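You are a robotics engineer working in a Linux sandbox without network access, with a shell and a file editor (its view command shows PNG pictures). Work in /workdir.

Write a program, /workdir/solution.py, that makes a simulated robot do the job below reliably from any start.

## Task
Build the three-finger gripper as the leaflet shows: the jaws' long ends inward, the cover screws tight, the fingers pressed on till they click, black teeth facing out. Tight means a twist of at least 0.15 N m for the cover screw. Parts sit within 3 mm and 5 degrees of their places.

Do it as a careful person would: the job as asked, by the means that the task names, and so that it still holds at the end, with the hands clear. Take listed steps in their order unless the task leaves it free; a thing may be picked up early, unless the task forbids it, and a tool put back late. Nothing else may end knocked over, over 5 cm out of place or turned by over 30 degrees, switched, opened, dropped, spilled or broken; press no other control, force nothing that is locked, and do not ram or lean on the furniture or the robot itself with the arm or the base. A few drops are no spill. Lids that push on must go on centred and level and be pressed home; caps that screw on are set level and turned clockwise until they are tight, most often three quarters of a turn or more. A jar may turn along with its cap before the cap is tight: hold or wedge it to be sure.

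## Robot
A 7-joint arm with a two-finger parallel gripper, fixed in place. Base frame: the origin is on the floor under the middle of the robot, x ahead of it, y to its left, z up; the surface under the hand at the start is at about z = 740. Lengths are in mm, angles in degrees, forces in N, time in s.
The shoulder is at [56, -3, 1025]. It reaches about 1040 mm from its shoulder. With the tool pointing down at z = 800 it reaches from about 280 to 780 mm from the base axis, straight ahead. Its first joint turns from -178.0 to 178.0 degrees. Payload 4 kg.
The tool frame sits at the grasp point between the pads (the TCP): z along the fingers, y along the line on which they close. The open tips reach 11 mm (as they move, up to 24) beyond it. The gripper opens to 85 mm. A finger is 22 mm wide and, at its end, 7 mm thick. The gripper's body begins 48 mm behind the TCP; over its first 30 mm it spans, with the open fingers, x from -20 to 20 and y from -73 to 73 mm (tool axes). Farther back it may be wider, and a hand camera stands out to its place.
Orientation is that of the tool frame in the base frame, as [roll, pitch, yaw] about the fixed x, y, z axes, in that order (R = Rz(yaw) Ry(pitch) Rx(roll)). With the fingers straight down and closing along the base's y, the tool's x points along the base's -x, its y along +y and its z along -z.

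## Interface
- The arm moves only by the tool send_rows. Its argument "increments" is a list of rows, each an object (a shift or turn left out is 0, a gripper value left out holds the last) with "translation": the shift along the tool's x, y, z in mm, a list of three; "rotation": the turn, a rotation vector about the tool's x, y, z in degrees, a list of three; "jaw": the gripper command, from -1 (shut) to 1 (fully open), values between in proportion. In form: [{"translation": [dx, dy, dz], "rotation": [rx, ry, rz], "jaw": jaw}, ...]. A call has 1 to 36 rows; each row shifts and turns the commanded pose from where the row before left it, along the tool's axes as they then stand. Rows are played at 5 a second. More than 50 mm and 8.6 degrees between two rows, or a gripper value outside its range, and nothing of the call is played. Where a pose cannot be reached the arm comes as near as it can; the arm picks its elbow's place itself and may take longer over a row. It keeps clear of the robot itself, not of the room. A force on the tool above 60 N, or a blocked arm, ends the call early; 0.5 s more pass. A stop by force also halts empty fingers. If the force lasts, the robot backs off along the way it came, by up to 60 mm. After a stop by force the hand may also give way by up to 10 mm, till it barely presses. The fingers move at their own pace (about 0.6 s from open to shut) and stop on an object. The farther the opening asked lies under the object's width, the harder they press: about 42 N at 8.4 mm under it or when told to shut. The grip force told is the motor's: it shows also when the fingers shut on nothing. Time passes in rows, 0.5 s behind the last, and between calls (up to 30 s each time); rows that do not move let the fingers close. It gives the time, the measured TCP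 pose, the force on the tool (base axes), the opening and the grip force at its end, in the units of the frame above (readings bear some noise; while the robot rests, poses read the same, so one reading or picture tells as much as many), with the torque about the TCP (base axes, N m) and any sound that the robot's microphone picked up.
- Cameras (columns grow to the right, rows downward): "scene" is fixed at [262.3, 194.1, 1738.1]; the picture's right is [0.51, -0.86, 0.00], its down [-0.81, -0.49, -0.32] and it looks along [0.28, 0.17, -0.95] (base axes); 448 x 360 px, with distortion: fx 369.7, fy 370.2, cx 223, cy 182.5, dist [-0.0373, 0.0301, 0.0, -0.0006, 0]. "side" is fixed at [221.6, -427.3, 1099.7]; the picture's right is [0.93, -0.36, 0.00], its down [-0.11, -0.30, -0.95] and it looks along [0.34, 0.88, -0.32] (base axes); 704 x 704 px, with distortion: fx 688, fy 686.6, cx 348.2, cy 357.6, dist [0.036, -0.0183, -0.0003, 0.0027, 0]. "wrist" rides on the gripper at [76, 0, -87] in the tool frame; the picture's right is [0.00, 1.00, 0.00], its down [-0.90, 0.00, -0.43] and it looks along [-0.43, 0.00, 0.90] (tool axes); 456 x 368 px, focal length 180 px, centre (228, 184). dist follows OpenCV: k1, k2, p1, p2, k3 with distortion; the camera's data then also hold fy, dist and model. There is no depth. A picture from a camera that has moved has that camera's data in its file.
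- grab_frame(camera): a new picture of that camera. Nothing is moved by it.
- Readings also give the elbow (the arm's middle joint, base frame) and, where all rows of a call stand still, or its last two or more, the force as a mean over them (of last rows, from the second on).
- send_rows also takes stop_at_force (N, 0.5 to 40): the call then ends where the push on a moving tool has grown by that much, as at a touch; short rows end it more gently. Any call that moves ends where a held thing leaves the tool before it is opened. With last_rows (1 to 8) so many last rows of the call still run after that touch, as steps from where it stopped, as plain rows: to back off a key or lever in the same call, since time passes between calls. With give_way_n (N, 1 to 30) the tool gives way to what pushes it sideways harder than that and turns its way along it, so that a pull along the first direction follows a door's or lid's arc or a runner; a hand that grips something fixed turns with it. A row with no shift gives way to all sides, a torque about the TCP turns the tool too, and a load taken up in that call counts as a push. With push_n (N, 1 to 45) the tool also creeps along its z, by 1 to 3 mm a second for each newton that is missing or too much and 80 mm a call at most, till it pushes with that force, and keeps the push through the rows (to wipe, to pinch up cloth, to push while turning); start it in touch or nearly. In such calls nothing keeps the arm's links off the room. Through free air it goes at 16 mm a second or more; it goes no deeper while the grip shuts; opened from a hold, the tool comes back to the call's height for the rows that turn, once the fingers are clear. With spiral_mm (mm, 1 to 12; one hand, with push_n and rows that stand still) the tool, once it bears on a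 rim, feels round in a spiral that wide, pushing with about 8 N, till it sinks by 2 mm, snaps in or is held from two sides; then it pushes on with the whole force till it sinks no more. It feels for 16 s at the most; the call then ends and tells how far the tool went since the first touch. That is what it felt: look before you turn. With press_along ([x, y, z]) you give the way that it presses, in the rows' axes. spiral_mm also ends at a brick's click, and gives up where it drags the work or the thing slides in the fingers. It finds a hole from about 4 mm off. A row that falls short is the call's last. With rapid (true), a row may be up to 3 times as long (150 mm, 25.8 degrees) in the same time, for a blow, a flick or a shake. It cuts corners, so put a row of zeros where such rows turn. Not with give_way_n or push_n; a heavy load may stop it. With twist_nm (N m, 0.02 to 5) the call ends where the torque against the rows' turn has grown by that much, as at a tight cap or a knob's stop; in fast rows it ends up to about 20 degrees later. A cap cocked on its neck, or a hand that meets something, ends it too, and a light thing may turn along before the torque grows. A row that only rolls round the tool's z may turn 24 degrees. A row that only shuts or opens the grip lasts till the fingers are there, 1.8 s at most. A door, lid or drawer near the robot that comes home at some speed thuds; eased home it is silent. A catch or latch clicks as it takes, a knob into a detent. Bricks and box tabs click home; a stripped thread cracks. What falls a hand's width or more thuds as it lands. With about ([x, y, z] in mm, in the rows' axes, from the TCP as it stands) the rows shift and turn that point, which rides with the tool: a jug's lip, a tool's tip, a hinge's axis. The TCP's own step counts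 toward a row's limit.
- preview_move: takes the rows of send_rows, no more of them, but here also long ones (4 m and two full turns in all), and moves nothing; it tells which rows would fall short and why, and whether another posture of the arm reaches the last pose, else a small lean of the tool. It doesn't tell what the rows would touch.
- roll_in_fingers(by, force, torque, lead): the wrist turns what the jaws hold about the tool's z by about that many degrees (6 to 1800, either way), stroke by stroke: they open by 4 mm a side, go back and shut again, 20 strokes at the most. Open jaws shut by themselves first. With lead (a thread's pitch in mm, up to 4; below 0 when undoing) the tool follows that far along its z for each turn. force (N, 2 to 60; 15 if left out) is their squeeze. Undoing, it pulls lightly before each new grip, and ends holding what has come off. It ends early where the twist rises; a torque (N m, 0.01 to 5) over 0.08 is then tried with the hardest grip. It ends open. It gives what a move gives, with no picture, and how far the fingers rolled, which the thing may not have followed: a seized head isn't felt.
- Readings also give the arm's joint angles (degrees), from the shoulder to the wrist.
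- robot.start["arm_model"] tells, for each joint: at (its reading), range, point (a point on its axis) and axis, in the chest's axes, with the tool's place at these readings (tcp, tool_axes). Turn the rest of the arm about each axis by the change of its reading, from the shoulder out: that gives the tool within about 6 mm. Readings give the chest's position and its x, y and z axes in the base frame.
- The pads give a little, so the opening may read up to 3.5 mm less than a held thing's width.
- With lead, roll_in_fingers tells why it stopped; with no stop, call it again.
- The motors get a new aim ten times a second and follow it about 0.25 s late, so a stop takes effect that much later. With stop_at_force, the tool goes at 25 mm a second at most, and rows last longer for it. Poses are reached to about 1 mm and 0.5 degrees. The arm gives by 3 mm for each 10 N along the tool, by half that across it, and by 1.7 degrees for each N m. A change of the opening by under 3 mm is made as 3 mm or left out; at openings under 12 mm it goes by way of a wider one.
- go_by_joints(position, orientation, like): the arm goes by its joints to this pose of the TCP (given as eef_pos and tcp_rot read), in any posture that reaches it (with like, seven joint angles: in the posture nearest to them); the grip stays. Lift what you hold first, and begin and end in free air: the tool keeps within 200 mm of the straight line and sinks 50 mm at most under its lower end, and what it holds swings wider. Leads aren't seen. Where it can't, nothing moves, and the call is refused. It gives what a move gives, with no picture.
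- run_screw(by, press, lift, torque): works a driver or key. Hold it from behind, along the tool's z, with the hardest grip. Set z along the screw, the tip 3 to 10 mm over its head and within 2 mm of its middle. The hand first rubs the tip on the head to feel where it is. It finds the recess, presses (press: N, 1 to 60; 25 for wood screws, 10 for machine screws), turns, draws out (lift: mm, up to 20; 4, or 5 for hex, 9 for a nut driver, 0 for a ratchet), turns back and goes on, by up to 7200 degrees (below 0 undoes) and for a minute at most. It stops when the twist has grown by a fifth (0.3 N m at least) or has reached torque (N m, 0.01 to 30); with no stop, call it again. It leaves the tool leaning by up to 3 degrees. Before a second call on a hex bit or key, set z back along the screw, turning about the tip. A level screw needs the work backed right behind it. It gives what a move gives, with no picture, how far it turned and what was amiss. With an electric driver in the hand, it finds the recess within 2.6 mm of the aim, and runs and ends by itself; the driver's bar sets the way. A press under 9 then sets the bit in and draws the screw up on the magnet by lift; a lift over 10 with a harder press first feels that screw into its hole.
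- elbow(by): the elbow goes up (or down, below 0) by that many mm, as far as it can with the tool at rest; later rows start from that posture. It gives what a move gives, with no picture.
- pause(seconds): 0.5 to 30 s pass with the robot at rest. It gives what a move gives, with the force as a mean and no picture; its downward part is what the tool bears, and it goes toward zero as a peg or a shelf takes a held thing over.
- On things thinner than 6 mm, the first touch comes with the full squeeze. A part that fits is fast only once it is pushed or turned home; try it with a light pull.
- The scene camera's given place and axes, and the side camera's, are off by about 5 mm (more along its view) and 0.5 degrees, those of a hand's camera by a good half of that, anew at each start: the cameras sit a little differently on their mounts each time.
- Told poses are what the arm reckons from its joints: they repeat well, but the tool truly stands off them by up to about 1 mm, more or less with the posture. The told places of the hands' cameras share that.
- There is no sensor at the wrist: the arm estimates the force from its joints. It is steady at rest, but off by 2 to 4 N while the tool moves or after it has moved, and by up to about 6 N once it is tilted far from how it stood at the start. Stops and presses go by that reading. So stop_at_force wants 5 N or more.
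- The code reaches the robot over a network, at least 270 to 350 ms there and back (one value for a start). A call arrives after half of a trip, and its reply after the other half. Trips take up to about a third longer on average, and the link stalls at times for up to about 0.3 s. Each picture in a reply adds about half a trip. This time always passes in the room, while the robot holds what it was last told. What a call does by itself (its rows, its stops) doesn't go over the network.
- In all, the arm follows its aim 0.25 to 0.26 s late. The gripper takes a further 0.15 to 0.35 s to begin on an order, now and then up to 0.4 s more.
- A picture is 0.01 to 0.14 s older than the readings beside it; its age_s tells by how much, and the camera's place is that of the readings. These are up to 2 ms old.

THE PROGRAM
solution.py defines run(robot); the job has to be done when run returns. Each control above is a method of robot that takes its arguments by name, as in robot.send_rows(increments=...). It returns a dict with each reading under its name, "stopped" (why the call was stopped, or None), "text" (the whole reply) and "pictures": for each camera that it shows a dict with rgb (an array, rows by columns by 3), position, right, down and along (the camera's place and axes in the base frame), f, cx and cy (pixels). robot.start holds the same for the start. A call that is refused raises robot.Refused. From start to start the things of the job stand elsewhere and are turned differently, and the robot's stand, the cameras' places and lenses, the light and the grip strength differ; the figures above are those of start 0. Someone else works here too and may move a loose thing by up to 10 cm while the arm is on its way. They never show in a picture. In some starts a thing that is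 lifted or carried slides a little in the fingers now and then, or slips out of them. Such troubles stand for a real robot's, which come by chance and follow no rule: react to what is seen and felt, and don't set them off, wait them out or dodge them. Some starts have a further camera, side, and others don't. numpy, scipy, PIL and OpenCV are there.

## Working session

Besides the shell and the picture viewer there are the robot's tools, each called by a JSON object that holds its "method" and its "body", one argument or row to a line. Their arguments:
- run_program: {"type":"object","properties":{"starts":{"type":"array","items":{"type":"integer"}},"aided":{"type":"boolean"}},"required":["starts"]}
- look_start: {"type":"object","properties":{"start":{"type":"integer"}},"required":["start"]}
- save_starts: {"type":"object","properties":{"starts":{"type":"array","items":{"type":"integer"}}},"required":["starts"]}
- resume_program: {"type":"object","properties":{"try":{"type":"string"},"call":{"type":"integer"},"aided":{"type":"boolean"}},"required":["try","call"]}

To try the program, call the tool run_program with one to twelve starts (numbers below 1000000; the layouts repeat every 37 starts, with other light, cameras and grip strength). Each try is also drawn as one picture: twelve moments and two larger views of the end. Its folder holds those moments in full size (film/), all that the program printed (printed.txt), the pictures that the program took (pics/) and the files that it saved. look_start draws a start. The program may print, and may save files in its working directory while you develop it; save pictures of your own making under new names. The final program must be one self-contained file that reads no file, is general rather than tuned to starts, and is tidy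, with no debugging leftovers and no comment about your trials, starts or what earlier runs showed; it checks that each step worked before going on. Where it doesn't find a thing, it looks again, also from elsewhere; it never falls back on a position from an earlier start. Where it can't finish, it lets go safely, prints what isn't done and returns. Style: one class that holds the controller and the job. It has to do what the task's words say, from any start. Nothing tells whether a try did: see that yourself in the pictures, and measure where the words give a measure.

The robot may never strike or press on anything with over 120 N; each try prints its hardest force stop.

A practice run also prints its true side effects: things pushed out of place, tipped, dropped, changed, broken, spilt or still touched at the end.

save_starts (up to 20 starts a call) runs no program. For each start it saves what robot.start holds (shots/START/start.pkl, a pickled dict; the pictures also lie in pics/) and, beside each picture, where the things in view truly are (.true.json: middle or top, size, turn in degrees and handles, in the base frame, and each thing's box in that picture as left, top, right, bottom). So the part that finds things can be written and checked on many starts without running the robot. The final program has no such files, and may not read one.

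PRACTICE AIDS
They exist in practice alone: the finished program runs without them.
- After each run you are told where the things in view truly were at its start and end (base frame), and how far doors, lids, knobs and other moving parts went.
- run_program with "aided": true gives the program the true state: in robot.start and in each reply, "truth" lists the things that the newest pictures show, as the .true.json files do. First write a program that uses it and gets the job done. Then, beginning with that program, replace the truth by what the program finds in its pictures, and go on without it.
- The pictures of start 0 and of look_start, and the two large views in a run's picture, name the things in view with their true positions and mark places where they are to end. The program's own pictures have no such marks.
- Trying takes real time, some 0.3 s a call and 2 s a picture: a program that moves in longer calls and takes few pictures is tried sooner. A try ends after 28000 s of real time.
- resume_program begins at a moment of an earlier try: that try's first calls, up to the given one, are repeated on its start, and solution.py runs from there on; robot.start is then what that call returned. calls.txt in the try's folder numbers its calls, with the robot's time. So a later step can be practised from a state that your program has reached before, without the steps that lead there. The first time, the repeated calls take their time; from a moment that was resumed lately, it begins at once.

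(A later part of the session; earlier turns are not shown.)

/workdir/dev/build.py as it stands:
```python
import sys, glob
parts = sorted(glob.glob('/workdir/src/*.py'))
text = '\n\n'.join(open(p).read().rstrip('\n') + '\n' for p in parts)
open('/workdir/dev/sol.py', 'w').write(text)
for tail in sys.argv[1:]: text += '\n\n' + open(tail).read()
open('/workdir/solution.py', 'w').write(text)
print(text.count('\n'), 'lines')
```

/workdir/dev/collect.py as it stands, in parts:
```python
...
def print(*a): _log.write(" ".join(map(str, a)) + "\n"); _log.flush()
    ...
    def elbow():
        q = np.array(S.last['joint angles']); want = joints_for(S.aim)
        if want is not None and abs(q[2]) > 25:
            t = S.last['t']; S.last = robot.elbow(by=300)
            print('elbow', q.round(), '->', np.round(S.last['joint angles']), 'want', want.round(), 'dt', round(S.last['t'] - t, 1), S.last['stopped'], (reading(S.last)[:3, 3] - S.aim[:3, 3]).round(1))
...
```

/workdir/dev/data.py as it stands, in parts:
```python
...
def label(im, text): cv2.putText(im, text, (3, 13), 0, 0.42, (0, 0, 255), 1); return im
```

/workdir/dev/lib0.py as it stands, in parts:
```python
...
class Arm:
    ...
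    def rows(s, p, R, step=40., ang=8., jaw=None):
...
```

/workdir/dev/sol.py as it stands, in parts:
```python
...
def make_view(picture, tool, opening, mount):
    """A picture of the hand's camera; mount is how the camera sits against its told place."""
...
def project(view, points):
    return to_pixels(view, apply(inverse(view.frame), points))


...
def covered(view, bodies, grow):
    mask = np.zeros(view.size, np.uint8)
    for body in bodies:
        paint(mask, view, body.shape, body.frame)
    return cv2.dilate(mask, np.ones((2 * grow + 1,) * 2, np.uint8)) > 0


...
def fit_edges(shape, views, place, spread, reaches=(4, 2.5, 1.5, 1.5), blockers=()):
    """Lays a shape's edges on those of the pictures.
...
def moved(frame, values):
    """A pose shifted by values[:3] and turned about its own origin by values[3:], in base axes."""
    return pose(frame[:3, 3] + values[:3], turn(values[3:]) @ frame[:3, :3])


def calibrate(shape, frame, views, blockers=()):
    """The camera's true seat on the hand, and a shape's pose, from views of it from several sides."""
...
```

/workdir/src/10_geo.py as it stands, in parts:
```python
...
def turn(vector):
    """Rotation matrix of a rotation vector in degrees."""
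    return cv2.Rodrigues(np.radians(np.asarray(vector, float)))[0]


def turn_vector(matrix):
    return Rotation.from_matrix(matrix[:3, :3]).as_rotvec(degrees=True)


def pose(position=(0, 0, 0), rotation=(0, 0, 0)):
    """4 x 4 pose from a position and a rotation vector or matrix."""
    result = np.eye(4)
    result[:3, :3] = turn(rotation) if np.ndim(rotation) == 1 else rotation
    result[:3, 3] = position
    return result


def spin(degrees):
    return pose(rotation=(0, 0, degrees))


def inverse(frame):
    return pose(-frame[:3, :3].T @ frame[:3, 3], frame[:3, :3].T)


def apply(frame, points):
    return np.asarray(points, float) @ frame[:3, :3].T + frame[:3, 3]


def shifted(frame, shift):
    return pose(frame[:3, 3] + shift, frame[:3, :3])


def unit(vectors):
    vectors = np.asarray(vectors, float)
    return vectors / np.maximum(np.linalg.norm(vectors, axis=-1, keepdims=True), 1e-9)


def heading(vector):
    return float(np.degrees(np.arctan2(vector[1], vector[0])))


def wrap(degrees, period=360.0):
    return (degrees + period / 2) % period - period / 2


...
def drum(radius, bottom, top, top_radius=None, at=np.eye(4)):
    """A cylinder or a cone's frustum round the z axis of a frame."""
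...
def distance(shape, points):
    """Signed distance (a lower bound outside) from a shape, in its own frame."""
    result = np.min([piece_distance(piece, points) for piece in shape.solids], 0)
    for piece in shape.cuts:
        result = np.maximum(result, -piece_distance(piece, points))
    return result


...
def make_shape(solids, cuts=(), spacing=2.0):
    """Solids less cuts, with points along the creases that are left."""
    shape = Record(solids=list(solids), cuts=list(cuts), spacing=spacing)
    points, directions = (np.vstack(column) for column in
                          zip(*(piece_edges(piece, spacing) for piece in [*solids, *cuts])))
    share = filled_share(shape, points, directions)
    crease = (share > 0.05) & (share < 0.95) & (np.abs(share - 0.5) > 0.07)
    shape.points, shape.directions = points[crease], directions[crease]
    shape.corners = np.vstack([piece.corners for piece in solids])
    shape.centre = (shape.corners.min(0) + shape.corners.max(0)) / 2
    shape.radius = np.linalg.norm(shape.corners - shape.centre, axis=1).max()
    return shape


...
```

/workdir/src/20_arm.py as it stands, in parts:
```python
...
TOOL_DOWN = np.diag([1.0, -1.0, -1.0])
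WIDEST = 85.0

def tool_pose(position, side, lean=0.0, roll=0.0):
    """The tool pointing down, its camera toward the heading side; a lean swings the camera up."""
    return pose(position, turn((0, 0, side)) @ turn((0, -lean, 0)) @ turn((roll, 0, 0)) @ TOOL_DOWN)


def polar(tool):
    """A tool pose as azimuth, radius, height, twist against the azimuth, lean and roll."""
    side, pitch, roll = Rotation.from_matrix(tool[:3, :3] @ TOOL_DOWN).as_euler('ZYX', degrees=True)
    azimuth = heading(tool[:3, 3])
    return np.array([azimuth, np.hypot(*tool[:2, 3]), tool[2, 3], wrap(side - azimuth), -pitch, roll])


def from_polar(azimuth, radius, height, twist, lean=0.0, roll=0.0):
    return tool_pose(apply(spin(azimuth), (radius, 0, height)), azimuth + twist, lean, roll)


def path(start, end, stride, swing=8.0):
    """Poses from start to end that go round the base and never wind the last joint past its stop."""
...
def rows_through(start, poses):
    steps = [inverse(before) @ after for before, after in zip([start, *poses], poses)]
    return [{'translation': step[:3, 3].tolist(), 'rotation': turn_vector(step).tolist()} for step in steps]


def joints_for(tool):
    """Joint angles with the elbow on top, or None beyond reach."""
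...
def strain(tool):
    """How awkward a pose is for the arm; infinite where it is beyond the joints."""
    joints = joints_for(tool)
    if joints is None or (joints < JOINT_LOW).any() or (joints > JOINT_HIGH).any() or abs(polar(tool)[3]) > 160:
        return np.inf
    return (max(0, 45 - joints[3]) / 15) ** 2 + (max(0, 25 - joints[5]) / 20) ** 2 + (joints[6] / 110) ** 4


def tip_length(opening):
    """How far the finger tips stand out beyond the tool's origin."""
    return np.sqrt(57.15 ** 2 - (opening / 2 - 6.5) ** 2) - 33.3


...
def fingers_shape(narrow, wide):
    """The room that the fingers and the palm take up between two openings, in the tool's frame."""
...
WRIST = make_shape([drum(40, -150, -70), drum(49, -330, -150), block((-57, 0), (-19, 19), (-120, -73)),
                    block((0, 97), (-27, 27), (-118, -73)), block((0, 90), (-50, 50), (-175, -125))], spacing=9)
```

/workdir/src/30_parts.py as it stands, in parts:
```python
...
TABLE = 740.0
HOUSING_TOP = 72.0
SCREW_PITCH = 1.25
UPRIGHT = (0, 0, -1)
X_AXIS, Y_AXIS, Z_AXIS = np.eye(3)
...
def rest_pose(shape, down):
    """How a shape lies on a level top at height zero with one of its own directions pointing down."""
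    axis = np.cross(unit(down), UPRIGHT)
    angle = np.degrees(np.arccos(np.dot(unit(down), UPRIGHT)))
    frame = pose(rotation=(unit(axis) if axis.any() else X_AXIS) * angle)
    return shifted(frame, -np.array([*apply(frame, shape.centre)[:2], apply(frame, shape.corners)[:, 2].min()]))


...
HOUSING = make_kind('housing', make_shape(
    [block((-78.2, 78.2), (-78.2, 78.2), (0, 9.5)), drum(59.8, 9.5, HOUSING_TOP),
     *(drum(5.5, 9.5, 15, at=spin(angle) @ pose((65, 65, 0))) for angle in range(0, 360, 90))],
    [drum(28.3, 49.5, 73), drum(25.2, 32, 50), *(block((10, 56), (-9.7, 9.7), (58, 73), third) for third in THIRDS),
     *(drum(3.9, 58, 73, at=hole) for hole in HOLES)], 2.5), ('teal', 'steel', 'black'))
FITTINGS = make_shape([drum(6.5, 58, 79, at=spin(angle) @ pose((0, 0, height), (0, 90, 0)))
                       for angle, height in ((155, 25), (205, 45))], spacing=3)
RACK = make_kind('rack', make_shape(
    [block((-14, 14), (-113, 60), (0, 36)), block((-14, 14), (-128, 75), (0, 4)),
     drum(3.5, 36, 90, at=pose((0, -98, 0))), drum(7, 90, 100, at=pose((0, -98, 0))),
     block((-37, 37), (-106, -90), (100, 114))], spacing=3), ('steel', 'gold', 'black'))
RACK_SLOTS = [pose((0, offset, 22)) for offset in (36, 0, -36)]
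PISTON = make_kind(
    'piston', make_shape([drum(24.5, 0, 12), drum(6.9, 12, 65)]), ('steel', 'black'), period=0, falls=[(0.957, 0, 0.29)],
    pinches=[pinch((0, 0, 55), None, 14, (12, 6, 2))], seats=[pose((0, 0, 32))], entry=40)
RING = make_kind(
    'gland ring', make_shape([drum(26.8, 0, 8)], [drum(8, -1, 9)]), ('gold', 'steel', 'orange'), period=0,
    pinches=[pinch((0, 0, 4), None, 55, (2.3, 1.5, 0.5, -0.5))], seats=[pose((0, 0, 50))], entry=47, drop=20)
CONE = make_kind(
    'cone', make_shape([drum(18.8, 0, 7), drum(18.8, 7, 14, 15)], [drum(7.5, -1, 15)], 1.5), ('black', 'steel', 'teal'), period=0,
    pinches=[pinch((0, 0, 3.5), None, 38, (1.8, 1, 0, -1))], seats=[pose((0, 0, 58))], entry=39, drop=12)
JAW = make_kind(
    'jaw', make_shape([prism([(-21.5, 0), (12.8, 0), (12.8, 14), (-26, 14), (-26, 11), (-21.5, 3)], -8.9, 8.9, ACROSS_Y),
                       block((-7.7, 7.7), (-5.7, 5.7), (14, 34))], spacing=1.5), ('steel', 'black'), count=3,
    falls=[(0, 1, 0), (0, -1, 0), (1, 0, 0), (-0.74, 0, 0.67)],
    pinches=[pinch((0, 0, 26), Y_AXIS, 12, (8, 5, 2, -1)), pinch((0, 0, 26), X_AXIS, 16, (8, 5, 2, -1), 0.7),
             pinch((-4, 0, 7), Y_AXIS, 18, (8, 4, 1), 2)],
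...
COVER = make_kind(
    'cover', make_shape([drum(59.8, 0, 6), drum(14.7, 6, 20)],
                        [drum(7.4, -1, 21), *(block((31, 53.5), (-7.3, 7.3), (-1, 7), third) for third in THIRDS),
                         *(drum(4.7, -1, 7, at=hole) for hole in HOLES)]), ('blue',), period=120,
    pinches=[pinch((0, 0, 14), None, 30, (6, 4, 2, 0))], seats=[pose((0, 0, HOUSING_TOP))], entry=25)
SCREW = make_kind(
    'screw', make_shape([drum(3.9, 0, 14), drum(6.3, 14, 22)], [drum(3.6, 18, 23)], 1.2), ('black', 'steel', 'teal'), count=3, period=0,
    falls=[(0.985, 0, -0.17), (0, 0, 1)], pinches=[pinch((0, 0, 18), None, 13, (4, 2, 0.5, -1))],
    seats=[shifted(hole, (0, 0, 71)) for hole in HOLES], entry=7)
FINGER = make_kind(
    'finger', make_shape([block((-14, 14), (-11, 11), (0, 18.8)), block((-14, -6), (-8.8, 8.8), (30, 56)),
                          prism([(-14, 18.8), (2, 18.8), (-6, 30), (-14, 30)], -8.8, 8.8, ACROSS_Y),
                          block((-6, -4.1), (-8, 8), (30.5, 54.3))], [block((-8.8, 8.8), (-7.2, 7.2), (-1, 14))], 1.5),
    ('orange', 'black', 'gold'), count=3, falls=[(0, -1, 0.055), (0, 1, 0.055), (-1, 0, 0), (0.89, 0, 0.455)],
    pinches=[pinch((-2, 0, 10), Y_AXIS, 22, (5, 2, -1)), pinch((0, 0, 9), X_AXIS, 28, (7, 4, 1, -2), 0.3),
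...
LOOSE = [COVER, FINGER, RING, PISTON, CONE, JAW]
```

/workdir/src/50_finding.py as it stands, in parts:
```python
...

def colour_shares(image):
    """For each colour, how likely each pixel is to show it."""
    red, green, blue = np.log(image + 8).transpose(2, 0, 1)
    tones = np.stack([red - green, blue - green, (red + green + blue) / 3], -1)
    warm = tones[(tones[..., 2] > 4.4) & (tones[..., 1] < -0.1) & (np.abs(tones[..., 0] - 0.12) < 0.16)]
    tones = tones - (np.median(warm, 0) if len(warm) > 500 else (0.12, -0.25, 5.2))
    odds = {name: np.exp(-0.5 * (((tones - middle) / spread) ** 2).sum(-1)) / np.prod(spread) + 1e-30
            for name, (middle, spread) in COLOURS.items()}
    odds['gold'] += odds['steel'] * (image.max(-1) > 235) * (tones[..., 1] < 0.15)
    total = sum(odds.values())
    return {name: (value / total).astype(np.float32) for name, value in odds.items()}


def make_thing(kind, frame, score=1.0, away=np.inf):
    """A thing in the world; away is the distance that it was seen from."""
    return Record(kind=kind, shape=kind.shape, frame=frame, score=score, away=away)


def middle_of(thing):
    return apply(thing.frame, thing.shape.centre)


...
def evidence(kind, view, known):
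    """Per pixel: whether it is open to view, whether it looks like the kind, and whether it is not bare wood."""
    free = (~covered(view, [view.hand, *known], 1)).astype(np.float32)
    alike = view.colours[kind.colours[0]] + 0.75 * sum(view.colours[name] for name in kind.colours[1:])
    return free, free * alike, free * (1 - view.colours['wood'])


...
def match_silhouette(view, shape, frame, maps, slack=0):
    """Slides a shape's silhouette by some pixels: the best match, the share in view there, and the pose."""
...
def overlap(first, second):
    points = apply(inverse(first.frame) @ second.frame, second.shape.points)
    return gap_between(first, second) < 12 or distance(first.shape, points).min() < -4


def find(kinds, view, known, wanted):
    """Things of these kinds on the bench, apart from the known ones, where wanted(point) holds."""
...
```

View /workdir/view/a.png

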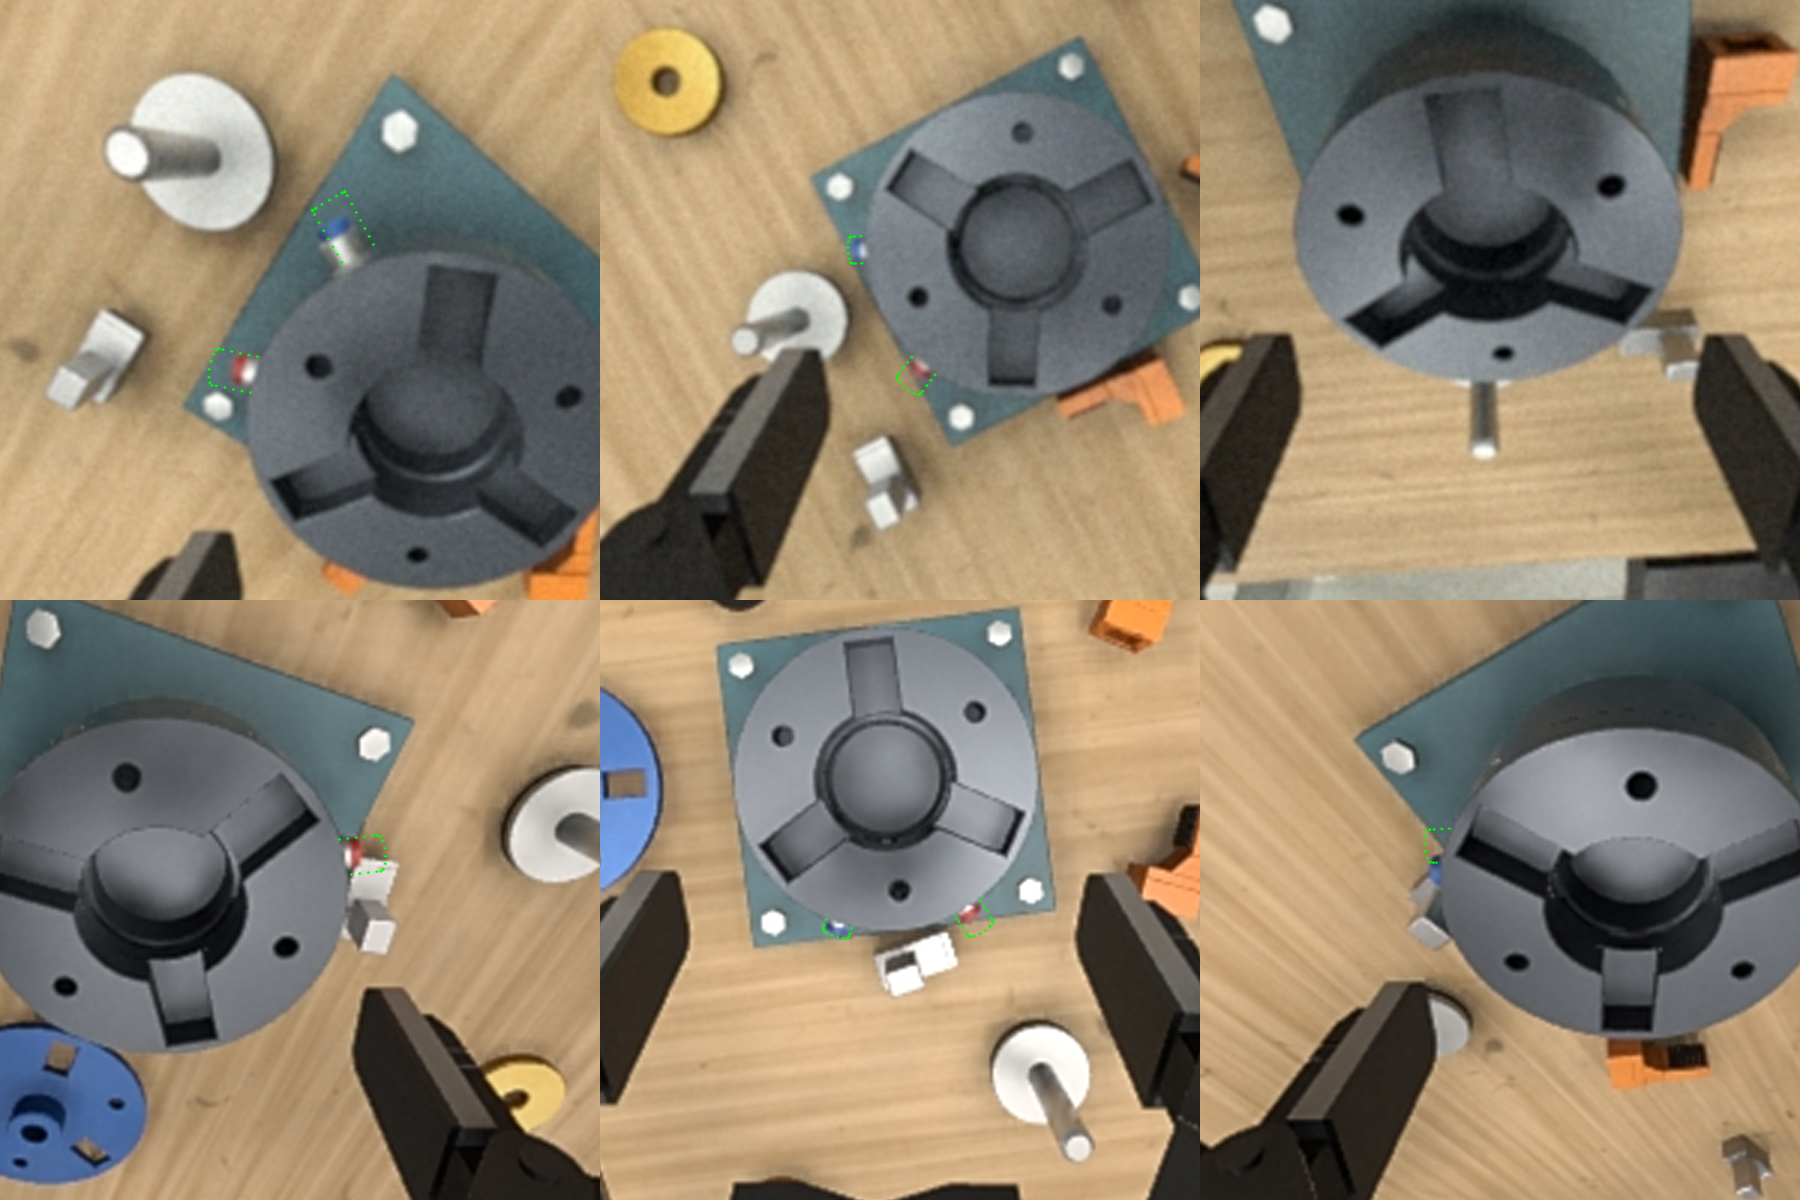

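```bash
cd /workdir && python3 - <<'EOF'
p='/workdir/src/30_parts.py'; s=open(p).read()
s=s.replace("drum(6.5, 58, 79, at","drum(6.5, 58, 74, at").replace("((155, 25), (205, 45))","((156, 25), (204, 45))")
open(p,'w').write(s)
p='/workdir/src/10_geo.py'; s=open(p).read()
s=s.replace("""    shape.centre = (shape.corners.min(0) + shape.corners.max(0)) / 2
""","""    shape.low, shape.high = shape.corners.min(0), shape.corners.max(0)
    shape.centre = (shape.low + shape.high) / 2
""")
s=s.replace('''def unit(vectors):''','''def raised(frame, height):
    return shifted(frame, (0, 0, height))


def unit(vectors):''')
open(p,'w').write(s)
EOF
cat >> src/50_finding.py <<'EOF'


def map_bench(views, things, housing):
    """On a grid in the housing's frame: the distance from the bare bench's border, and from what stands behind."""
    steps = np.arange(-MAP_REACH, MAP_REACH + 1, MAP_CELL, dtype=float)
    x, y = np.meshgrid(steps, steps)
    points = apply(housing.frame, np.stack([x, y, 0 * x], -1))
    bare = np.zeros(x.shape, np.uint8)
    for view in views:
        wood = ((view.colours['wood'] > 0.5) & ~covered(view, [view.hand], 2)).astype(np.uint8)
        bare |= cv2.remap(cv2.erode(wood, np.ones((3, 3))), project(view, points).astype(np.float32), None,
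                          cv2.INTER_NEAREST)
    for thing in things:
        cells = (apply(inverse(housing.frame) @ thing.frame, thing.shape.corners)[:, :2] + MAP_REACH) / MAP_CELL
        cv2.fillConvexPoly(bare, cv2.convexHull(cells.round().astype(np.int32)), 1)
    bare = cv2.morphologyEx(cv2.morphologyEx(bare, cv2.MORPH_CLOSE, np.ones((9, 9))), cv2.MORPH_OPEN, np.ones((9, 9)))
    labels = ndimage.label(bare)[0]
    bare = ndimage.binary_fill_holes(labels == labels[len(steps) // 2, len(steps) // 2])

    def signed(mask):
        return MAP_CELL * (ndimage.distance_transform_edt(mask) - ndimage.distance_transform_edt(~mask))

    return Record(back=inverse(housing.frame), border=signed(bare), clutter=signed(bare | (x < 0)))


def on_map(bench, grid, points):
    cells = (apply(bench.back, points)[..., :2] + MAP_REACH) / MAP_CELL
    cells = np.clip(cells.round().astype(int), 0, len(grid) - 1)
    return grid[cells[..., 1], cells[..., 0]]


def clutter_height(bench, points):
    """A bound on the height of what stands behind the parts, such as the leaflet, under these points."""
    return TABLE + np.minimum(CLUTTER_SLOPE * (8 - on_map(bench, bench.clutter, points)), 290)
EOF
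sed -i 's/^def colour_shares(image):/MAP_REACH, MAP_CELL = 700, 5\nCLUTTER_SLOPE = 2.5\n\n\ndef colour_shares(image):/' src/50_finding.py
python3 - <<'EOF'
p='/workdir/src/50_finding.py'; s=open(p).read()
s=s.replace("}\n\n\nMAP_REACH","}\nMAP_REACH")
open(p,'w').write(s)
EOF
cat > src/60_planning.py <<'EOF'
# ---------------------------------------------------------------- planning

AMPLE = 5.0


def nearest(shape, points):
    """The least distance of points from a shape, as far as it is under the ample clearance."""
    near = points[((points > shape.low - AMPLE) & (points < shape.high + AMPLE)).all(-1)]
    return min(AMPLE, distance(shape, near).min()) if len(near) else AMPLE


def clearance(shape, frame, body, lifts=(0,)):
    """The least distance between a body and a shape that is raised by each of the lifts."""
    middle = apply(inverse(frame), middle_of(body))
    if np.linalg.norm(middle - np.clip(middle, shape.low, shape.high)) > body.shape.radius + max(lifts) + AMPLE:
        return AMPLE
    up = np.multiply.outer(lifts, Z_AXIS)[:, None]
    return min(nearest(body.shape, apply(inverse(body.frame), apply(frame, shape.points) + up)),
               nearest(shape, apply(inverse(frame), apply(body.frame, body.shape.points) - up)))


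def room(tool, width, opening, bodies, bench, lifts):
    """The hand's least clearance with its fingers open, but their tips as long as at a width."""
    least = AMPLE
    longer = tool @ pose((0, 0, tip_length(width) - tip_length(opening)))
    for shape, frame in ((fingers_shape(opening, opening), longer), (WRIST, tool)):
        points = apply(raised(frame, min(lifts)), np.vstack([shape.corners, shape.points[::3]]))
        least = min(least, points[:, 2].min() - TABLE, (points[:, 2] - clutter_height(bench, points)).min() / CLUTTER_SLOPE)
        for body in bodies:
            least = min(least, clearance(shape, frame, body, lifts)) if least > 0 else least
    return least


def best_opening(tool, width, bodies, bench):
    """The opening that leaves the most room on the way down to a pose, and a price for the lack of room."""
    best = (np.inf, None)
    for gap in (6, 4, 2.5):
        opening = round(width + 2 * gap)
        if best[0] > (max(0, AMPLE - gap) / 2) ** 2 and room(tool, width, opening, bodies, bench, (0,)) > 0.8:
            least = room(tool, width, opening, bodies, bench, (2, 15, 35, 60))
            price = ((AMPLE - least) / 2) ** 2 if least > 0.5 else np.inf
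            best = min(best, (price, opening), key=lambda option: option[0])
    return best


def alike(kind, frame):
    """The poses in which a part looks as it does in this one."""
    return [frame @ spin(angle) for angle in range(0, 360, kind.period or 15)]


def hand_axes(hold):
    """The tool's axes in a part's frame, for all the sides from which a pinch can be made."""
    for closing in ([Y_AXIS] if hold.axis is None else [hold.axis, -hold.axis]):
        for angle in range(0, 360, 10):
            approach = turn(closing * angle) @ (X_AXIS if closing[2] else Z_AXIS)
            yield np.array([np.cross(closing, approach), closing, approach]).T


def postures(goals, hand, easy_lean, present=None):
    """Those poses of a part at which the arm can hold it with this hand, priced and sorted."""
    options = []
    for price, frame in goals:
        tool = frame @ hand
        lean = np.degrees(np.arccos(np.clip(-tool[2, 2], -1, 1)))
        if abs(tool[2, 1]) < 0.1 and lean < 1.9 * easy_lean:
            price += max(strain(tool), strain(raised(tool, 100))) + (lean / easy_lean) ** 2
            if present is not None:
                price += np.linalg.norm((polar(tool) - polar(present)) / (60, 500, np.inf, 200, 100, np.inf))
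            options.append((price, frame))
    return sorted((option for option in options if option[0] < 12), key=lambda option: option[0])


def pad_contact(shape, hand, width):
    """The smaller of the two areas in which the pads meet a part; none if the hand meets it elsewhere."""
    part = Record(shape=shape, frame=np.eye(4))
    if clearance(fingers_shape(width + 2, width + 2), hand, part) < 0.3:
        return 0
    grid = np.stack(np.meshgrid(np.arange(-10, 11.0), (1 - width / 2, width / 2 - 1),
                                tip_length(width) - np.arange(0.5, 30)), -1)
    return (distance(shape, apply(hand, grid)) < 0).sum((1, 2)).min()


def best_end(options, hand, hold, shape, bodies, bench, limit):
    """The cheapest of some postures once the room for the hand is reckoned in."""
    best = Record(price=limit, frame=None)
    for price, frame in options:
        if price >= best.price:
            break
        extra, opening = best_opening(frame @ hand, hold.width, [*bodies, Record(shape=shape, frame=frame)], bench)
        if price + extra < best.price:
            best = Record(price=price + extra, frame=frame, opening=opening)
    return best


def plan_move(thing, goals, easy_lean, bodies, bench, present):
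    """The cheapest way to take a thing and put it at one of the priced goals, or None."""
    kind, ways, best = thing.kind, [], None
    starts = [(0, frame) for frame in alike(kind, thing.frame)]
    for hold in kind.pinches:
        for axes in hand_axes(hold):
            middle = pose(hold.point, axes) @ pose((0, 0, -tip_length(hold.width)))
            picks = postures(starts, middle, 32, present)
            places = picks and postures(goals, middle, easy_lean)
            for rank, depth in enumerate(hold.depths if places else ()):
                for slide in (0, 4, -4, 8, -8):
                    ways.append((hold.cost + 0.2 * rank + 0.1 * abs(slide) + picks[0][0] + places[0][0],
                                 hold, middle @ pose((slide, 0, depth)), picks, places))
    for bound, hold, hand, picks, places in sorted(ways, key=lambda way: way[0]):
        spare = (best.price if best else 25) - bound
        if spare < 0.3:
            break
        area = pad_contact(kind.shape, hand, hold.width)
        spare -= 25 / area if area > 15 else np.inf
        pick = best_end(picks, hand, hold, kind.shape, bodies, bench, picks[0][0] + spare)
        if pick.frame is not None:
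            spare -= pick.price - picks[0][0]
            place = best_end(places, hand, hold, kind.shape, bodies, bench, places[0][0] + spare)
            if place.frame is not None:
                price = bound + 25 / area + pick.price - picks[0][0] + place.price - places[0][0]
                best = Record(price=price, thing=thing, hold=hold, grip=inverse(hand), pick=pick.frame @ hand,
                              opening=pick.opening, goal=place.frame, release=place.opening)
    return best


def present_rest(thing, tilt=180):
    """The pose in which a thing now lies, at the origin; righted until it leans by this tilt at most."""
    down = -thing.frame[2, :3]
    angle = min(tilt, np.degrees(np.arccos(np.clip(-down[2], -1, 1))))
    return rest_pose(thing.shape, turn(unit(np.cross(UPRIGHT, down)) * angle) @ UPRIGHT)


def standing_goals(thing, spot):
    """Poses at a spot from which a thing comes to stand upright."""
    return [(price, pose(spot) @ spin(angle) @ present_rest(thing, tilt))
            for tilt, price in ((0, 0), (10, 2), (22, 5)) for angle in range(0, 360, 15)]


def lying_goals(thing, spot):
    """Poses at a spot in which a thing lies as it does now, but across the arm's reach, where the hand can lean."""
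    rest = present_rest(thing)
    return [(abs(angle - 90) / 10, pose(spot) @ spin(heading(spot) + side * angle - heading(rest[:3, 2])) @ rest)
            for side in (1, -1) for angle in (75, 90, 105)]


def free_spot(near, bodies, bench):
    """A bare place on the bench within easy reach."""
    spots = np.array([apply(spin(azimuth), (radius, 0, TABLE))
                      for azimuth in range(-180, 180, 3) for radius in range(450, 601, 25)])
    space = on_map(bench, bench.border, spots) + 20
    for body in bodies:
        points = apply(body.frame, body.shape.points[::10])
        gaps = np.linalg.norm(spots[:, None, :2] - points[:, :2], axis=2) - 0.6 * (points[:, 2] - TABLE)
        space = np.minimum(space, gaps.min(1))
    merit = np.minimum(space, 110) - 0.06 * np.linalg.norm(spots - near, axis=1)
    return spots[(merit - 0.1 * np.abs(np.hypot(*spots[:, :2].T) - 520)).argmax()]


def clear_heights(tools, points, bodies, bench):
    """For each pose, the least height of the tool at which these points of it pass over everything."""
    pieces = [apply(body.frame, piece.corners) for body in bodies for piece in body.shape.solids]
    middles = np.array([(corners.min(0) + corners.max(0))[:2] / 2 for corners in pieces]).reshape(-1, 2)
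    radii = np.array([np.linalg.norm(corners[:, :2] - middle, axis=1).max() for corners, middle in zip(pieces, middles)])
    tops = np.array([corners[:, 2].max() for corners in pieces])
    heights = []
    for tool in tools:
        placed = apply(tool, points)
        over = np.linalg.norm(placed[:, None, :2] - middles, axis=2) < radii + 20
        floor = np.where(over, tops + 15, 0).max(1, initial=TABLE + 42)
        if bench:
            floor = np.maximum(floor, clutter_height(bench, placed))
        heights.append(tool[2, 3] + (floor - placed[:, 2]).max())
    return np.array(heights)


def route(start, end):
    """Poses from start to end, by way of an easy one where the straight way strains the arm."""
    middle = (polar(start) + polar(end)) / 2
    easy = from_polar(middle[0], np.clip(middle[1], 480, 620), *middle[2:4])
    routes = [path(start, end, 25), path(start, easy, 25) + path(easy, end, 25)]
    return min(routes, key=lambda poses: max(strain(raised(step, 40)) for step in poses) + len(poses) / 10)
EOF
cat > src/70_job.py <<'EOF'
# ---------------------------------------------------------------- the controller and the job

class GripperBuilder:
    """Moves the arm, keeps track of the parts and builds the gripper. A step that goes wrong raises RuntimeError."""

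    def __init__(self, robot):
        self.robot = robot
        self.mount = np.eye(4)
        self.housing = self.bench = self.held = self.last_place = None
        self.fixed, self.racked, self.loose, self.seated, self.tight = [], [], [], [], []
        self.squeeze = WIDEST
        self.note(robot.start)
        self.camera = inverse(self.tool) @ make_view(robot.start['pictures']['wrist'], self.tool, WIDEST, self.mount).told

    # ------------------------------------------------------------ moving

    def note(self, reply):
        """Takes in the readings of a reply, and gives why the call was stopped, if it was."""
        self.reply, self.opening = reply, reply['grip_width']
        self.tool = pose(reply['eef_pos'], Rotation.from_euler('xyz', reply['tcp_rot'], degrees=True).as_matrix())
        if self.held and self.opening < self.squeeze + 2:
            self.held, self.last_place = None, self.tool[:3, 3]
            raise RuntimeError('the part slipped out of the fingers')
        return reply.get('stopped')

    def send(self, rows, **options):
        for first in range(0, len(rows), 36):
            stopped = self.note(self.robot.send_rows(increments=rows[first:first + 36], **options))
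            if stopped:
                return stopped
        return None

    def move(self, goal, stride, **options):
        return self.send(rows_through(self.tool, path(self.tool, goal, stride)) + [{}], **options)

    def set_opening(self, width):
        if abs(width - self.squeeze) > 0.5:
            self.squeeze = width
            self.send([{'jaw': float(np.clip(2 * width / WIDEST - 1, -1, 1))}, {}])

    def bodies(self):
        return [*self.fixed, *self.racked, *self.seated, *self.loose]

    def clear_heights(self, tools):
        hand = fingers_shape(round(self.opening), round(self.opening))
        points = [hand.corners, hand.points[::8], WRIST.points[::4]]
        if self.held:
            points.append(apply(self.held.grip, np.vstack([self.held.shape.corners, self.held.shape.points[::8]])))
        return clear_heights(tools, np.vstack(points), self.bodies(), self.bench)

    def above(self, tool, least=45):
        return raised(tool, max(least, self.clear_heights([tool])[0] - tool[2, 3]))

    def travel(self, goal):
        """Goes over everything in the way to a pose in free air."""
        for _ in range(3):
            poses = [self.tool, *route(self.tool, goal)]
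            steps = np.arange(len(poses))
            heights = (self.clear_heights(poses) - 20 * np.maximum(np.abs(steps[:, None] - steps) - 1, 0)).max(1)
            poses = [raised(step, max(0, height - step[2, 3])) for step, height in zip(poses, heights)]
            poses = [*path(self.tool, poses[0], 15), *poses[1:]]
            poses += path(poses[-1], goal, 20)
            stopped = self.send(rows_through(self.tool, poses) + [{}])
            if stopped and 'force' in stopped:
                raise RuntimeError('the arm met something on its way')
            if abs(wrap(self.reply['joint angles'][2], 180)) > 25:
                self.note(self.robot.elbow(by=300))
            miss = inverse(self.tool) @ goal
            if np.linalg.norm(miss[:3, 3]) < 6 and np.linalg.norm(turn_vector(miss)) < 3:
                return
        raise RuntimeError('the arm does not reach a pose')

    def lower(self, goal, force=8):
        """Goes straight down to a pose in ever shorter steps, each from the measured pose; false if it is stopped."""
        for height, stride in ((14, 8), (4, 4), (0, 1.5)):
            if self.tool[2, 3] > goal[2, 3] + height + 1 or not height:
                if self.move(raised(goal, height), stride, stop_at_force=force + stride):
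                    return False
        return True

    def rise(self):
        self.move(self.above(self.tool, 25), 15)

    def viewpoint(self, point, away, twist, lean=12):
        """A pose within reach from which the camera looks at a point from this far."""
        options = []
        for share in (1, 0.6, 0.3, 0):
            for more in (0, 12, 24, -12):
                tool = tool_pose((0, 0, 0), heading(point) + share * twist, lean + more)
                tool = self.above(shifted(tool, point - apply(tool @ self.camera, (0, 0, away))), 0)
                options.append((strain(tool) + 2 * (1 - share) + abs(more) / 24, tool))
        return min(options, key=lambda option: option[0])[1]

    # ------------------------------------------------------------ seeing

    def look(self):
        self.send([{}])
        return make_view(self.robot.grab_frame(camera='wrist')['pictures']['wrist'], self.tool, self.opening, self.mount)

    def look_from(self, tool):
        self.travel(tool)
        return self.look()

    def wanting(self, kind):
        return kind.count - sum(thing.kind is kind for thing in self.seated)

    def at_hand(self, kind):
        return [thing for thing in [*self.loose, *self.racked] if thing.kind is kind]

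    def observe(self, view, reach=340):
        """Brings the loose parts within some reach of the camera up to date, and gives those that it shows."""
        def wanted(point):
            return (np.linalg.norm(point - view.frame[:3, 3]) < reach
                    and (not self.bench or on_map(self.bench, self.bench.border, point) > -15))

        def match(thing):
            return match_silhouette(view, thing.shape, thing.frame, evidence(thing.kind, view, known), 2)[:2]

        known = [*self.fixed, *self.seated, *self.racked]
        kinds = [kind for kind in LOOSE if self.wanting(kind)] + [SCREW] * (len(self.racked) < self.wanting(SCREW))
        for thing in self.loose[:]:
            likeness, in_view = match(thing)
            if thing.kind not in kinds or (wanted(middle_of(thing)) and in_view > 0.7 and likeness < 0.25):
                self.loose.remove(thing)
        shown = []
        for thing in find(kinds, view, known, wanted):
            rivals = [other for other in self.loose if overlap(other, thing)]
            if all(thing.score - other.score + 0.1 > (thing.away - other.away) / 1500 or match(other)[0] < thing.match - 0.2
                   for other in rivals):
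                self.loose = [other for other in self.loose if not any(other is rival for rival in rivals)] + [thing]
                shown.append(thing)
        for screw in self.racked:
            if wanted(middle_of(screw)):
                fit = self.refit(screw, view, (1.5, 1.5, 0.1, 0.1))
                if fit.support > 0.4 and fit.length > 30:
                    screw.frame = fit.frame
                    shown.append(screw)
        return shown

    def refit(self, thing, view, spread):
        """Fits a thing's shift and its turn about the upright to a picture, with all the others in the way."""
        def place(values, _):
            return moved(thing.frame, np.array([*values[:3], 0, 0, values[3]]))

        blockers = [body for body in self.bodies() if body is not thing]
        if self.held:
            blockers.append(Record(shape=self.held.shape, frame=self.tool @ self.held.grip))
        fit = fit_edges(thing.shape, [view], place, spread, (3.5, 2.5, 1.5, 1.5), blockers)
        fit.frame = place(fit.values, 0)
        return fit

    def find_housing(self):
        scene = self.robot.start['pictures']['scene']
        eye, along = np.array(scene['position']), np.array(scene['along'])
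        ahead = heading(eye + along * (TABLE - eye[2]) / along[2])
        first = from_polar(ahead, *OVERVIEW)
        try:
            self.note(self.robot.go_by_joints(
                position=first[:3, 3].tolist(), like=joints_for(first).tolist(),
                orientation=Rotation.from_matrix(first[:3, :3]).as_euler('xyz', degrees=True).tolist()))
        except self.robot.Refused:
            pass
        for offset in (0, 20, -20, -45, 45, 70, -70):
            view = self.look_from(from_polar(ahead + offset, *OVERVIEW))
            found = find([HOUSING], view, [], lambda point: np.hypot(*point[:2]) < 900)
            if found and found[0].score > 0.58:
                return found[0]
        raise RuntimeError('the housing is not to be seen')

    def survey(self):
        """Finds the housing, learns on it how the camera sits, and then finds the rack, the parts and the bare bench."""
        housing = self.find_housing()
        self.fixed = [housing]
        top = apply(housing.frame, (0, 0, 60))
        views = [self.look_from(self.viewpoint(top, *way))
                 for way in ((190, -100, 0), (230, -35, 25), (185, 35, -10), (195, 100, 15))]
        self.mount, housing.frame, support = max((calibrate(HOUSING.shape, housing.frame @ spin(angle), views)
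                                                  for angle in range(0, 360, 90)), key=lambda result: result[2])
        if support < 0.45:
            raise RuntimeError('the housing does not look as it should')
        for view in views:
            view.frame = view.told @ self.mount
        views += [self.look_from(from_polar(heading(top) + offset, *OVERVIEW)) for offset in (-50, -25, 0, 25, 50)]
        self.housing, rack = housing, self.find_rack(views, housing)
        self.fixed = [housing, Record(shape=FITTINGS, frame=housing.frame), rack]
        self.racked = [make_thing(SCREW, rack.frame @ slot) for slot in RACK_SLOTS]
        self.bench = map_bench(views, self.fixed, housing)
        for view in views:
            self.observe(view, 650)
        self.bench = map_bench(views, self.bodies(), housing)

    @staticmethod
    def find_rack(views, housing):
        fits = []
        for view in views[4:]:
            for rack in find([RACK], view, [housing], lambda point: np.linalg.norm(point - housing.frame[:3, 3]) < 450):
                def place(values, _):
                    return moved(rack.frame, np.array([*values[:2], 0, 0, 0, values[2]]))

                fit = fit_edges(RACK.shape, views, place, (3, 3, 2), blockers=[housing])
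                fits.append((fit.support, make_thing(RACK, place(fit.values, 0))))
        if not fits:
            raise RuntimeError('the rack with the screws is not to be seen')
        return max(fits, key=lambda fit: fit[0])[1]

    def search(self, kind):
        """Looks for a part round the place where it was last, then over the whole bench."""
        self.set_opening(WIDEST)
        middle = self.housing.frame[:3, 3]
        near = middle if self.last_place is None else self.last_place * (1, 1, 0) + (0, 0, TABLE)
        close = [(near, 300, 0), (near, 260, 80), (near, 260, -80)]
        close += [(apply(self.housing.frame @ spin(angle), (130, 0, 0)), 300, 0) for angle in range(0, 360, 90)]
        views = [lambda way=way: self.viewpoint(*way) for way in close]
        views += [lambda offset=offset: from_polar(heading(middle) + offset, *OVERVIEW) for offset in range(-60, 61, 20)]
        for view in views:
            self.observe(self.look_from(view()), 650)
            if self.at_hand(kind):
                return
        raise RuntimeError(f'no {kind.name} is to be seen')

    # ------------------------------------------------------------ taking and putting down

    def plan_for(self, thing):
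        """Straight to a seat if that can be done; else upright onto a bare spot; else there as it lies."""
        kind, bodies = thing.kind, [body for body in self.bodies() if body is not thing]
        seats = [self.housing.frame @ seat for seat in kind.seats]
        seats = [seat for seat in seats if not any(other.kind is kind and np.linalg.norm((other.frame - seat)[:2, 3]) < 15
                                                   for other in self.seated)]
        spot = free_spot(middle_of(thing), bodies, self.bench)
        stages = [([(0, raised(frame, kind.drop)) for seat in seats for frame in alike(kind, seat)], 9),
                  (standing_goals(thing, spot), 32), (lying_goals(thing, spot), 32)]
        plans = []
        for stage, (goals, easy_lean) in enumerate(stages):
            if all(plan.price > 5 + 3 * stage for plan in plans):
                plan = plan_move(thing, goals, easy_lean, bodies, self.bench, self.tool)
                if plan:
                    plan.final, plan.price = stage == 0, plan.price + (0, 5, 13)[stage]
                    plans.append(plan)
        return min(plans, key=lambda plan: plan.price, default=None)

    def approach(self, kind):
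        """Hovers over the part of a kind that is best to take, checks it from there, and gives the plan for it."""
        shown, tries = [], 0
        while tries < 7:
            if not self.at_hand(kind):
                self.search(kind)
            plans = [plan for plan in map(self.plan_for, self.at_hand(kind)) if plan]
            if not plans:
                raise RuntimeError(f'there is no way to take the {kind.name}')
            plan = min(plans, key=lambda plan: plan.price)
            self.last_place, hover = middle_of(plan.thing), self.above(plan.pick)
            miss = inverse(self.tool) @ hover
            there = np.linalg.norm(miss[:3, 3]) < 25 and np.linalg.norm(turn_vector(miss)) < 25
            if any(plan.thing is thing for thing in shown) and (there or tries > 1):
                self.travel(hover)
                return plan
            if there and tries:
                hover = self.viewpoint(self.last_place, 220, (70, -70, 0)[tries % 3])
            self.travel(hover)
            self.set_opening(plan.opening)
            shown, tries = self.observe(self.look()), tries + 1
        raise RuntimeError(f'the {kind.name} is not where it was seen')

    def pick(self, plan):
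        thing, width = plan.thing, plan.hold.width
        self.set_opening(plan.opening)
        thing.score = 0
        if not self.lower(plan.pick) and self.tool[2, 3] > plan.pick[2, 3] + 1.5:
            raise RuntimeError(f'the fingers met something over the {thing.kind.name}')
        grip = shifted(plan.grip, (inverse(self.tool) @ plan.pick)[:3, 3] * (1, 0, 1))
        self.set_opening(max(width - 10, 0))
        if not -4.5 < self.opening - width < 2:
            self.racked = [other for other in self.racked if other is not thing or self.opening > width]
            self.set_opening(plan.opening)
            raise RuntimeError(f'the fingers did not close on the {thing.kind.name}')
        self.loose = [other for other in self.loose if other is not thing]
        self.racked = [other for other in self.racked if other is not thing]
        self.held = Record(kind=thing.kind, shape=thing.shape, grip=grip, hold=plan.hold)
        self.fit_grip(self.look(), (1.5, 1, 0.3, 0.3, 0.7, 3 if plan.hold.axis is None else 0.7))

    def fit_grip(self, view, spread, slides=(0,)):
        """Fits the held part's place between the fingers, after it may have slid down by one of some lengths."""
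        fits = []
        for slide in slides:
            frame = raised(self.tool @ self.held.grip, -slide)
            pivot = pose(apply(frame, self.held.hold.point), self.tool[:3, :3])

            def place(values, _):
                return pivot @ pose(values[:3], values[3:]) @ inverse(pivot) @ frame

            fit = fit_edges(self.held.shape, [view], place, spread, (3.5, 2.5, 1.5, 1.5))
            fits.append((fit.support - (0.03 if slide else 0), inverse(self.tool) @ place(fit.values, 0)))
        support, grip = max(fits, key=lambda fit: fit[0])
        if support > 0.3:
            self.held.grip = grip
        return support

    def check_grip(self):
        view = self.look()
        if self.fit_grip(view, (0.4, 0.4, 1, 0.3, 2, 0.5), (0, 3, 6, 9, 12)) < 0.3:
            raise RuntimeError(f'the {self.held.kind.name} has shifted in the fingers')
        return view

    def let_go(self, opening):
        """Eases the push off, opens the fingers and rises; gives the part as it was left."""
        thing = make_thing(self.held.kind, self.tool @ self.held.grip, 0)
        self.held, self.last_place = None, middle_of(thing)
        if self.reply['ft_force'][2] > 8:
            self.move(raised(self.tool, 0.3 * (self.reply['ft_force'][2] - 5)), 3)
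        self.set_opening(opening)
        self.move(raised(self.tool, 25), 6)
        return thing

    def set_down(self, goal, opening):
        self.travel(self.above(goal @ inverse(self.held.grip)))
        self.check_grip()
        self.lower(raised(goal, -1.5) @ inverse(self.held.grip), 5)
        self.loose.append(self.let_go(opening))
        self.rise()

    # ------------------------------------------------------------ building

    def push(self, force, **options):
        down = self.tool[:3, :3].T @ UPRIGHT
        self.send([{}] * 8, push_n=force, press_along=down.tolist(), **options)

    def insert(self, plan):
        kind = self.held.kind
        local = inverse(self.housing.frame) @ plan.goal
        self.travel(self.above(plan.goal @ inverse(self.held.grip), kind.entry - kind.drop + 12))
        view = self.check_grip()
        goal = self.refit(self.housing, view, (0.7, 0.7, 0.1, 0.2)).frame @ local
        target = goal @ inverse(self.held.grip)
        self.lower(raised(target, kind.entry - kind.drop + 2))
        for stride, height in ((1.5, max(kind.entry - kind.drop - 7, 0)), (2.5, 0 if kind.drop else -2)):
            if self.move(raised(target, height), stride, stop_at_force=7):
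                break
        if self.tool[2, 3] > target[2, 3] + 1.5 + 5 * (kind is FINGER):
            self.push(10, spiral_mm=4)
        if kind is FINGER:
            self.push(32)
        if self.tool[2, 3] > target[2, 3] + 2:
            raise RuntimeError(f'the {kind.name} does not go home')
        thing = self.let_go(plan.release)
        thing.frame = raised(self.housing.frame @ local, -kind.drop)
        self.seated.append(thing)
        self.rise()
        if kind.drop and abs(self.feel(thing, 21)) > 2:
            raise RuntimeError(f'the {kind.name} did not sink home')

    def upright_over(self, thing, opening, depth):
        """The easiest upright pose with the finger tips this far under a thing's top."""
        tips = apply(thing.frame, (0, 0, thing.shape.high[2] - depth + tip_length(opening)))
        return min((tool_pose(tips, heading(tips) + twist) for twist in range(-90, 91, 30)), key=strain)

    def feel(self, thing, opening):
        """Presses lightly on a seated thing, and gives how much higher it stands than it should."""
        tool = self.upright_over(thing, opening, 0)
        self.travel(self.above(tool, 20))
        self.set_opening(opening)
        if self.lower(raised(tool, 2), 6):
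            self.move(raised(tool, -5), 1, stop_at_force=6)
        height = self.tool[2, 3] - tool[2, 3]
        self.rise()
        return height

    def install(self, kind):
        for _ in range(4):
            plan = self.approach(kind)
            self.pick(plan)
            if plan.final:
                return self.insert(plan)
            self.set_down(plan.goal, plan.release)
        raise RuntimeError(f'the {kind.name} does not come to stand upright')

    def tighten(self, screw):
        tool = self.upright_over(screw, 13, 6.5)
        self.travel(self.above(tool, 25))
        self.set_opening(21)
        tool = shifted(tool, (self.refit(screw, self.look(), (1, 1, 0.1, 0.1)).values[:3]) * (1, 1, 0))
        if not self.lower(tool):
            raise RuntimeError('the fingers met something over a screw')
        lowest = tool[2, 3] - SCREW_TRAVEL + 2 * SCREW_PITCH
        for _ in range(7):
            self.move(pose((*self.tool[:2, 3], max(self.tool[2, 3], lowest)), self.tool[:3, :3]), 2)
            stopped = self.note(self.robot.roll_in_fingers(by=720, force=15, torque=TIGHT, lead=SCREW_PITCH))
            self.squeeze = self.opening
            if stopped and 'torque' in stopped:
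                break
        else:
            raise RuntimeError('a screw does not come tight')
        self.rise()
        home = make_thing(SCREW, raised(screw.frame, -SCREW_TRAVEL))
        if self.feel(home, 0) > 1.5:
            raise RuntimeError('a screw is stuck before its head is down')
        screw.frame = home.frame
        self.tight.append(screw)

    def recover(self):
        """Puts a held part down on a bare spot, and lifts the open hand clear."""
        if self.held:
            self.rise()
            thing = make_thing(self.held.kind, self.tool @ self.held.grip)
            spot = free_spot(middle_of(thing), self.bodies(), self.bench)
            turned = spin(heading(spot) - heading(middle_of(thing))) @ thing.frame
            lowest = apply(turned, thing.shape.corners)[:, 2].min()
            goal = shifted(turned, spot - (*apply(turned, thing.shape.centre)[:2], lowest))
            self.travel(self.above(goal @ inverse(self.held.grip)))
            self.lower(raised(goal, -2) @ inverse(self.held.grip), 5)
            self.loose.append(self.let_go(min(self.opening + 14, WIDEST)))
        self.rise()

    def persist(self, step, *arguments):
        """Takes a step, and takes it again after a setback."""
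        for _ in range(8):
            try:
                self.recover() if self.held or _ else None
                return step(*arguments)
            except (RuntimeError, self.robot.Refused) as setback:
                reason = setback
                print(f'Setback: {reason}.')
        raise RuntimeError(reason)

    def build(self):
        self.persist(self.survey)
        for kind in ORDER:
            while self.wanting(kind):
                self.persist(self.install, kind)
            if kind is SCREW:
                for screw in [thing for thing in self.seated if thing.kind is SCREW]:
                    self.persist(self.tighten, screw)

    def run(self):
        try:
            self.build()
        except RuntimeError as reason:
            print(f'Gave up: {reason}.')
        try:
            self.recover()
            self.move(raised(self.tool, 80), 25)
        except (RuntimeError, self.robot.Refused) as reason:
            print(f'The hand could not withdraw as planned: {reason}.')
        missing = [f'{self.wanting(kind)} {kind.name} not fitted' for kind in ORDER if self.wanting(kind)]
        missing += [f'{SCREW.count - len(self.tight)} screw not tight'] * (len(self.tight) < SCREW.count)
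        print('Not done: ' + ', '.join(missing) + '.' if missing else 'The gripper is built.')


def run(robot):
    GripperBuilder(robot).run()
EOF
cat >> src/30_parts.py <<'EOF'
ORDER = [PISTON, RING, CONE, JAW, COVER, SCREW, FINGER]
EOF
sed -i 's/^SCREW_PITCH = 1.25/SCREW_PITCH, SCREW_TRAVEL, TIGHT = 1.25, 7.0, 0.25/' src/30_parts.py
sed -i 's/^WIDEST = 85.0/WIDEST = 85.0\nOVERVIEW = (530, 1050, 0, 18)/' src/20_arm.py
python3 dev/build.py; grep -n "alike" src/*.py | head -20
```

```text
1308 lines
src/50_finding.py:46:    alike = view.colours[kind.colours[0]] + 0.75 * sum(view.colours[name] for name in kind.colours[1:])
src/50_finding.py:47:    return free, free * alike, free * (1 - view.colours['wood'])
src/50_finding.py:66:    free, alike, other = ((window(picture, corner + shift, size) * mask).sum()
src/50_finding.py:70:    return alike / (0.8 * free + 0.2 * area + other), free / area, shifted(frame, target - middle)
src/60_planning.py:46:def alike(kind, frame):
src/60_planning.py:98:    starts = [(0, frame) for frame in alike(kind, thing.frame)]
src/70_job.py:230:        stages = [([(0, raised(frame, kind.drop)) for seat in seats for frame in alike(kind, seat)], 9),
```

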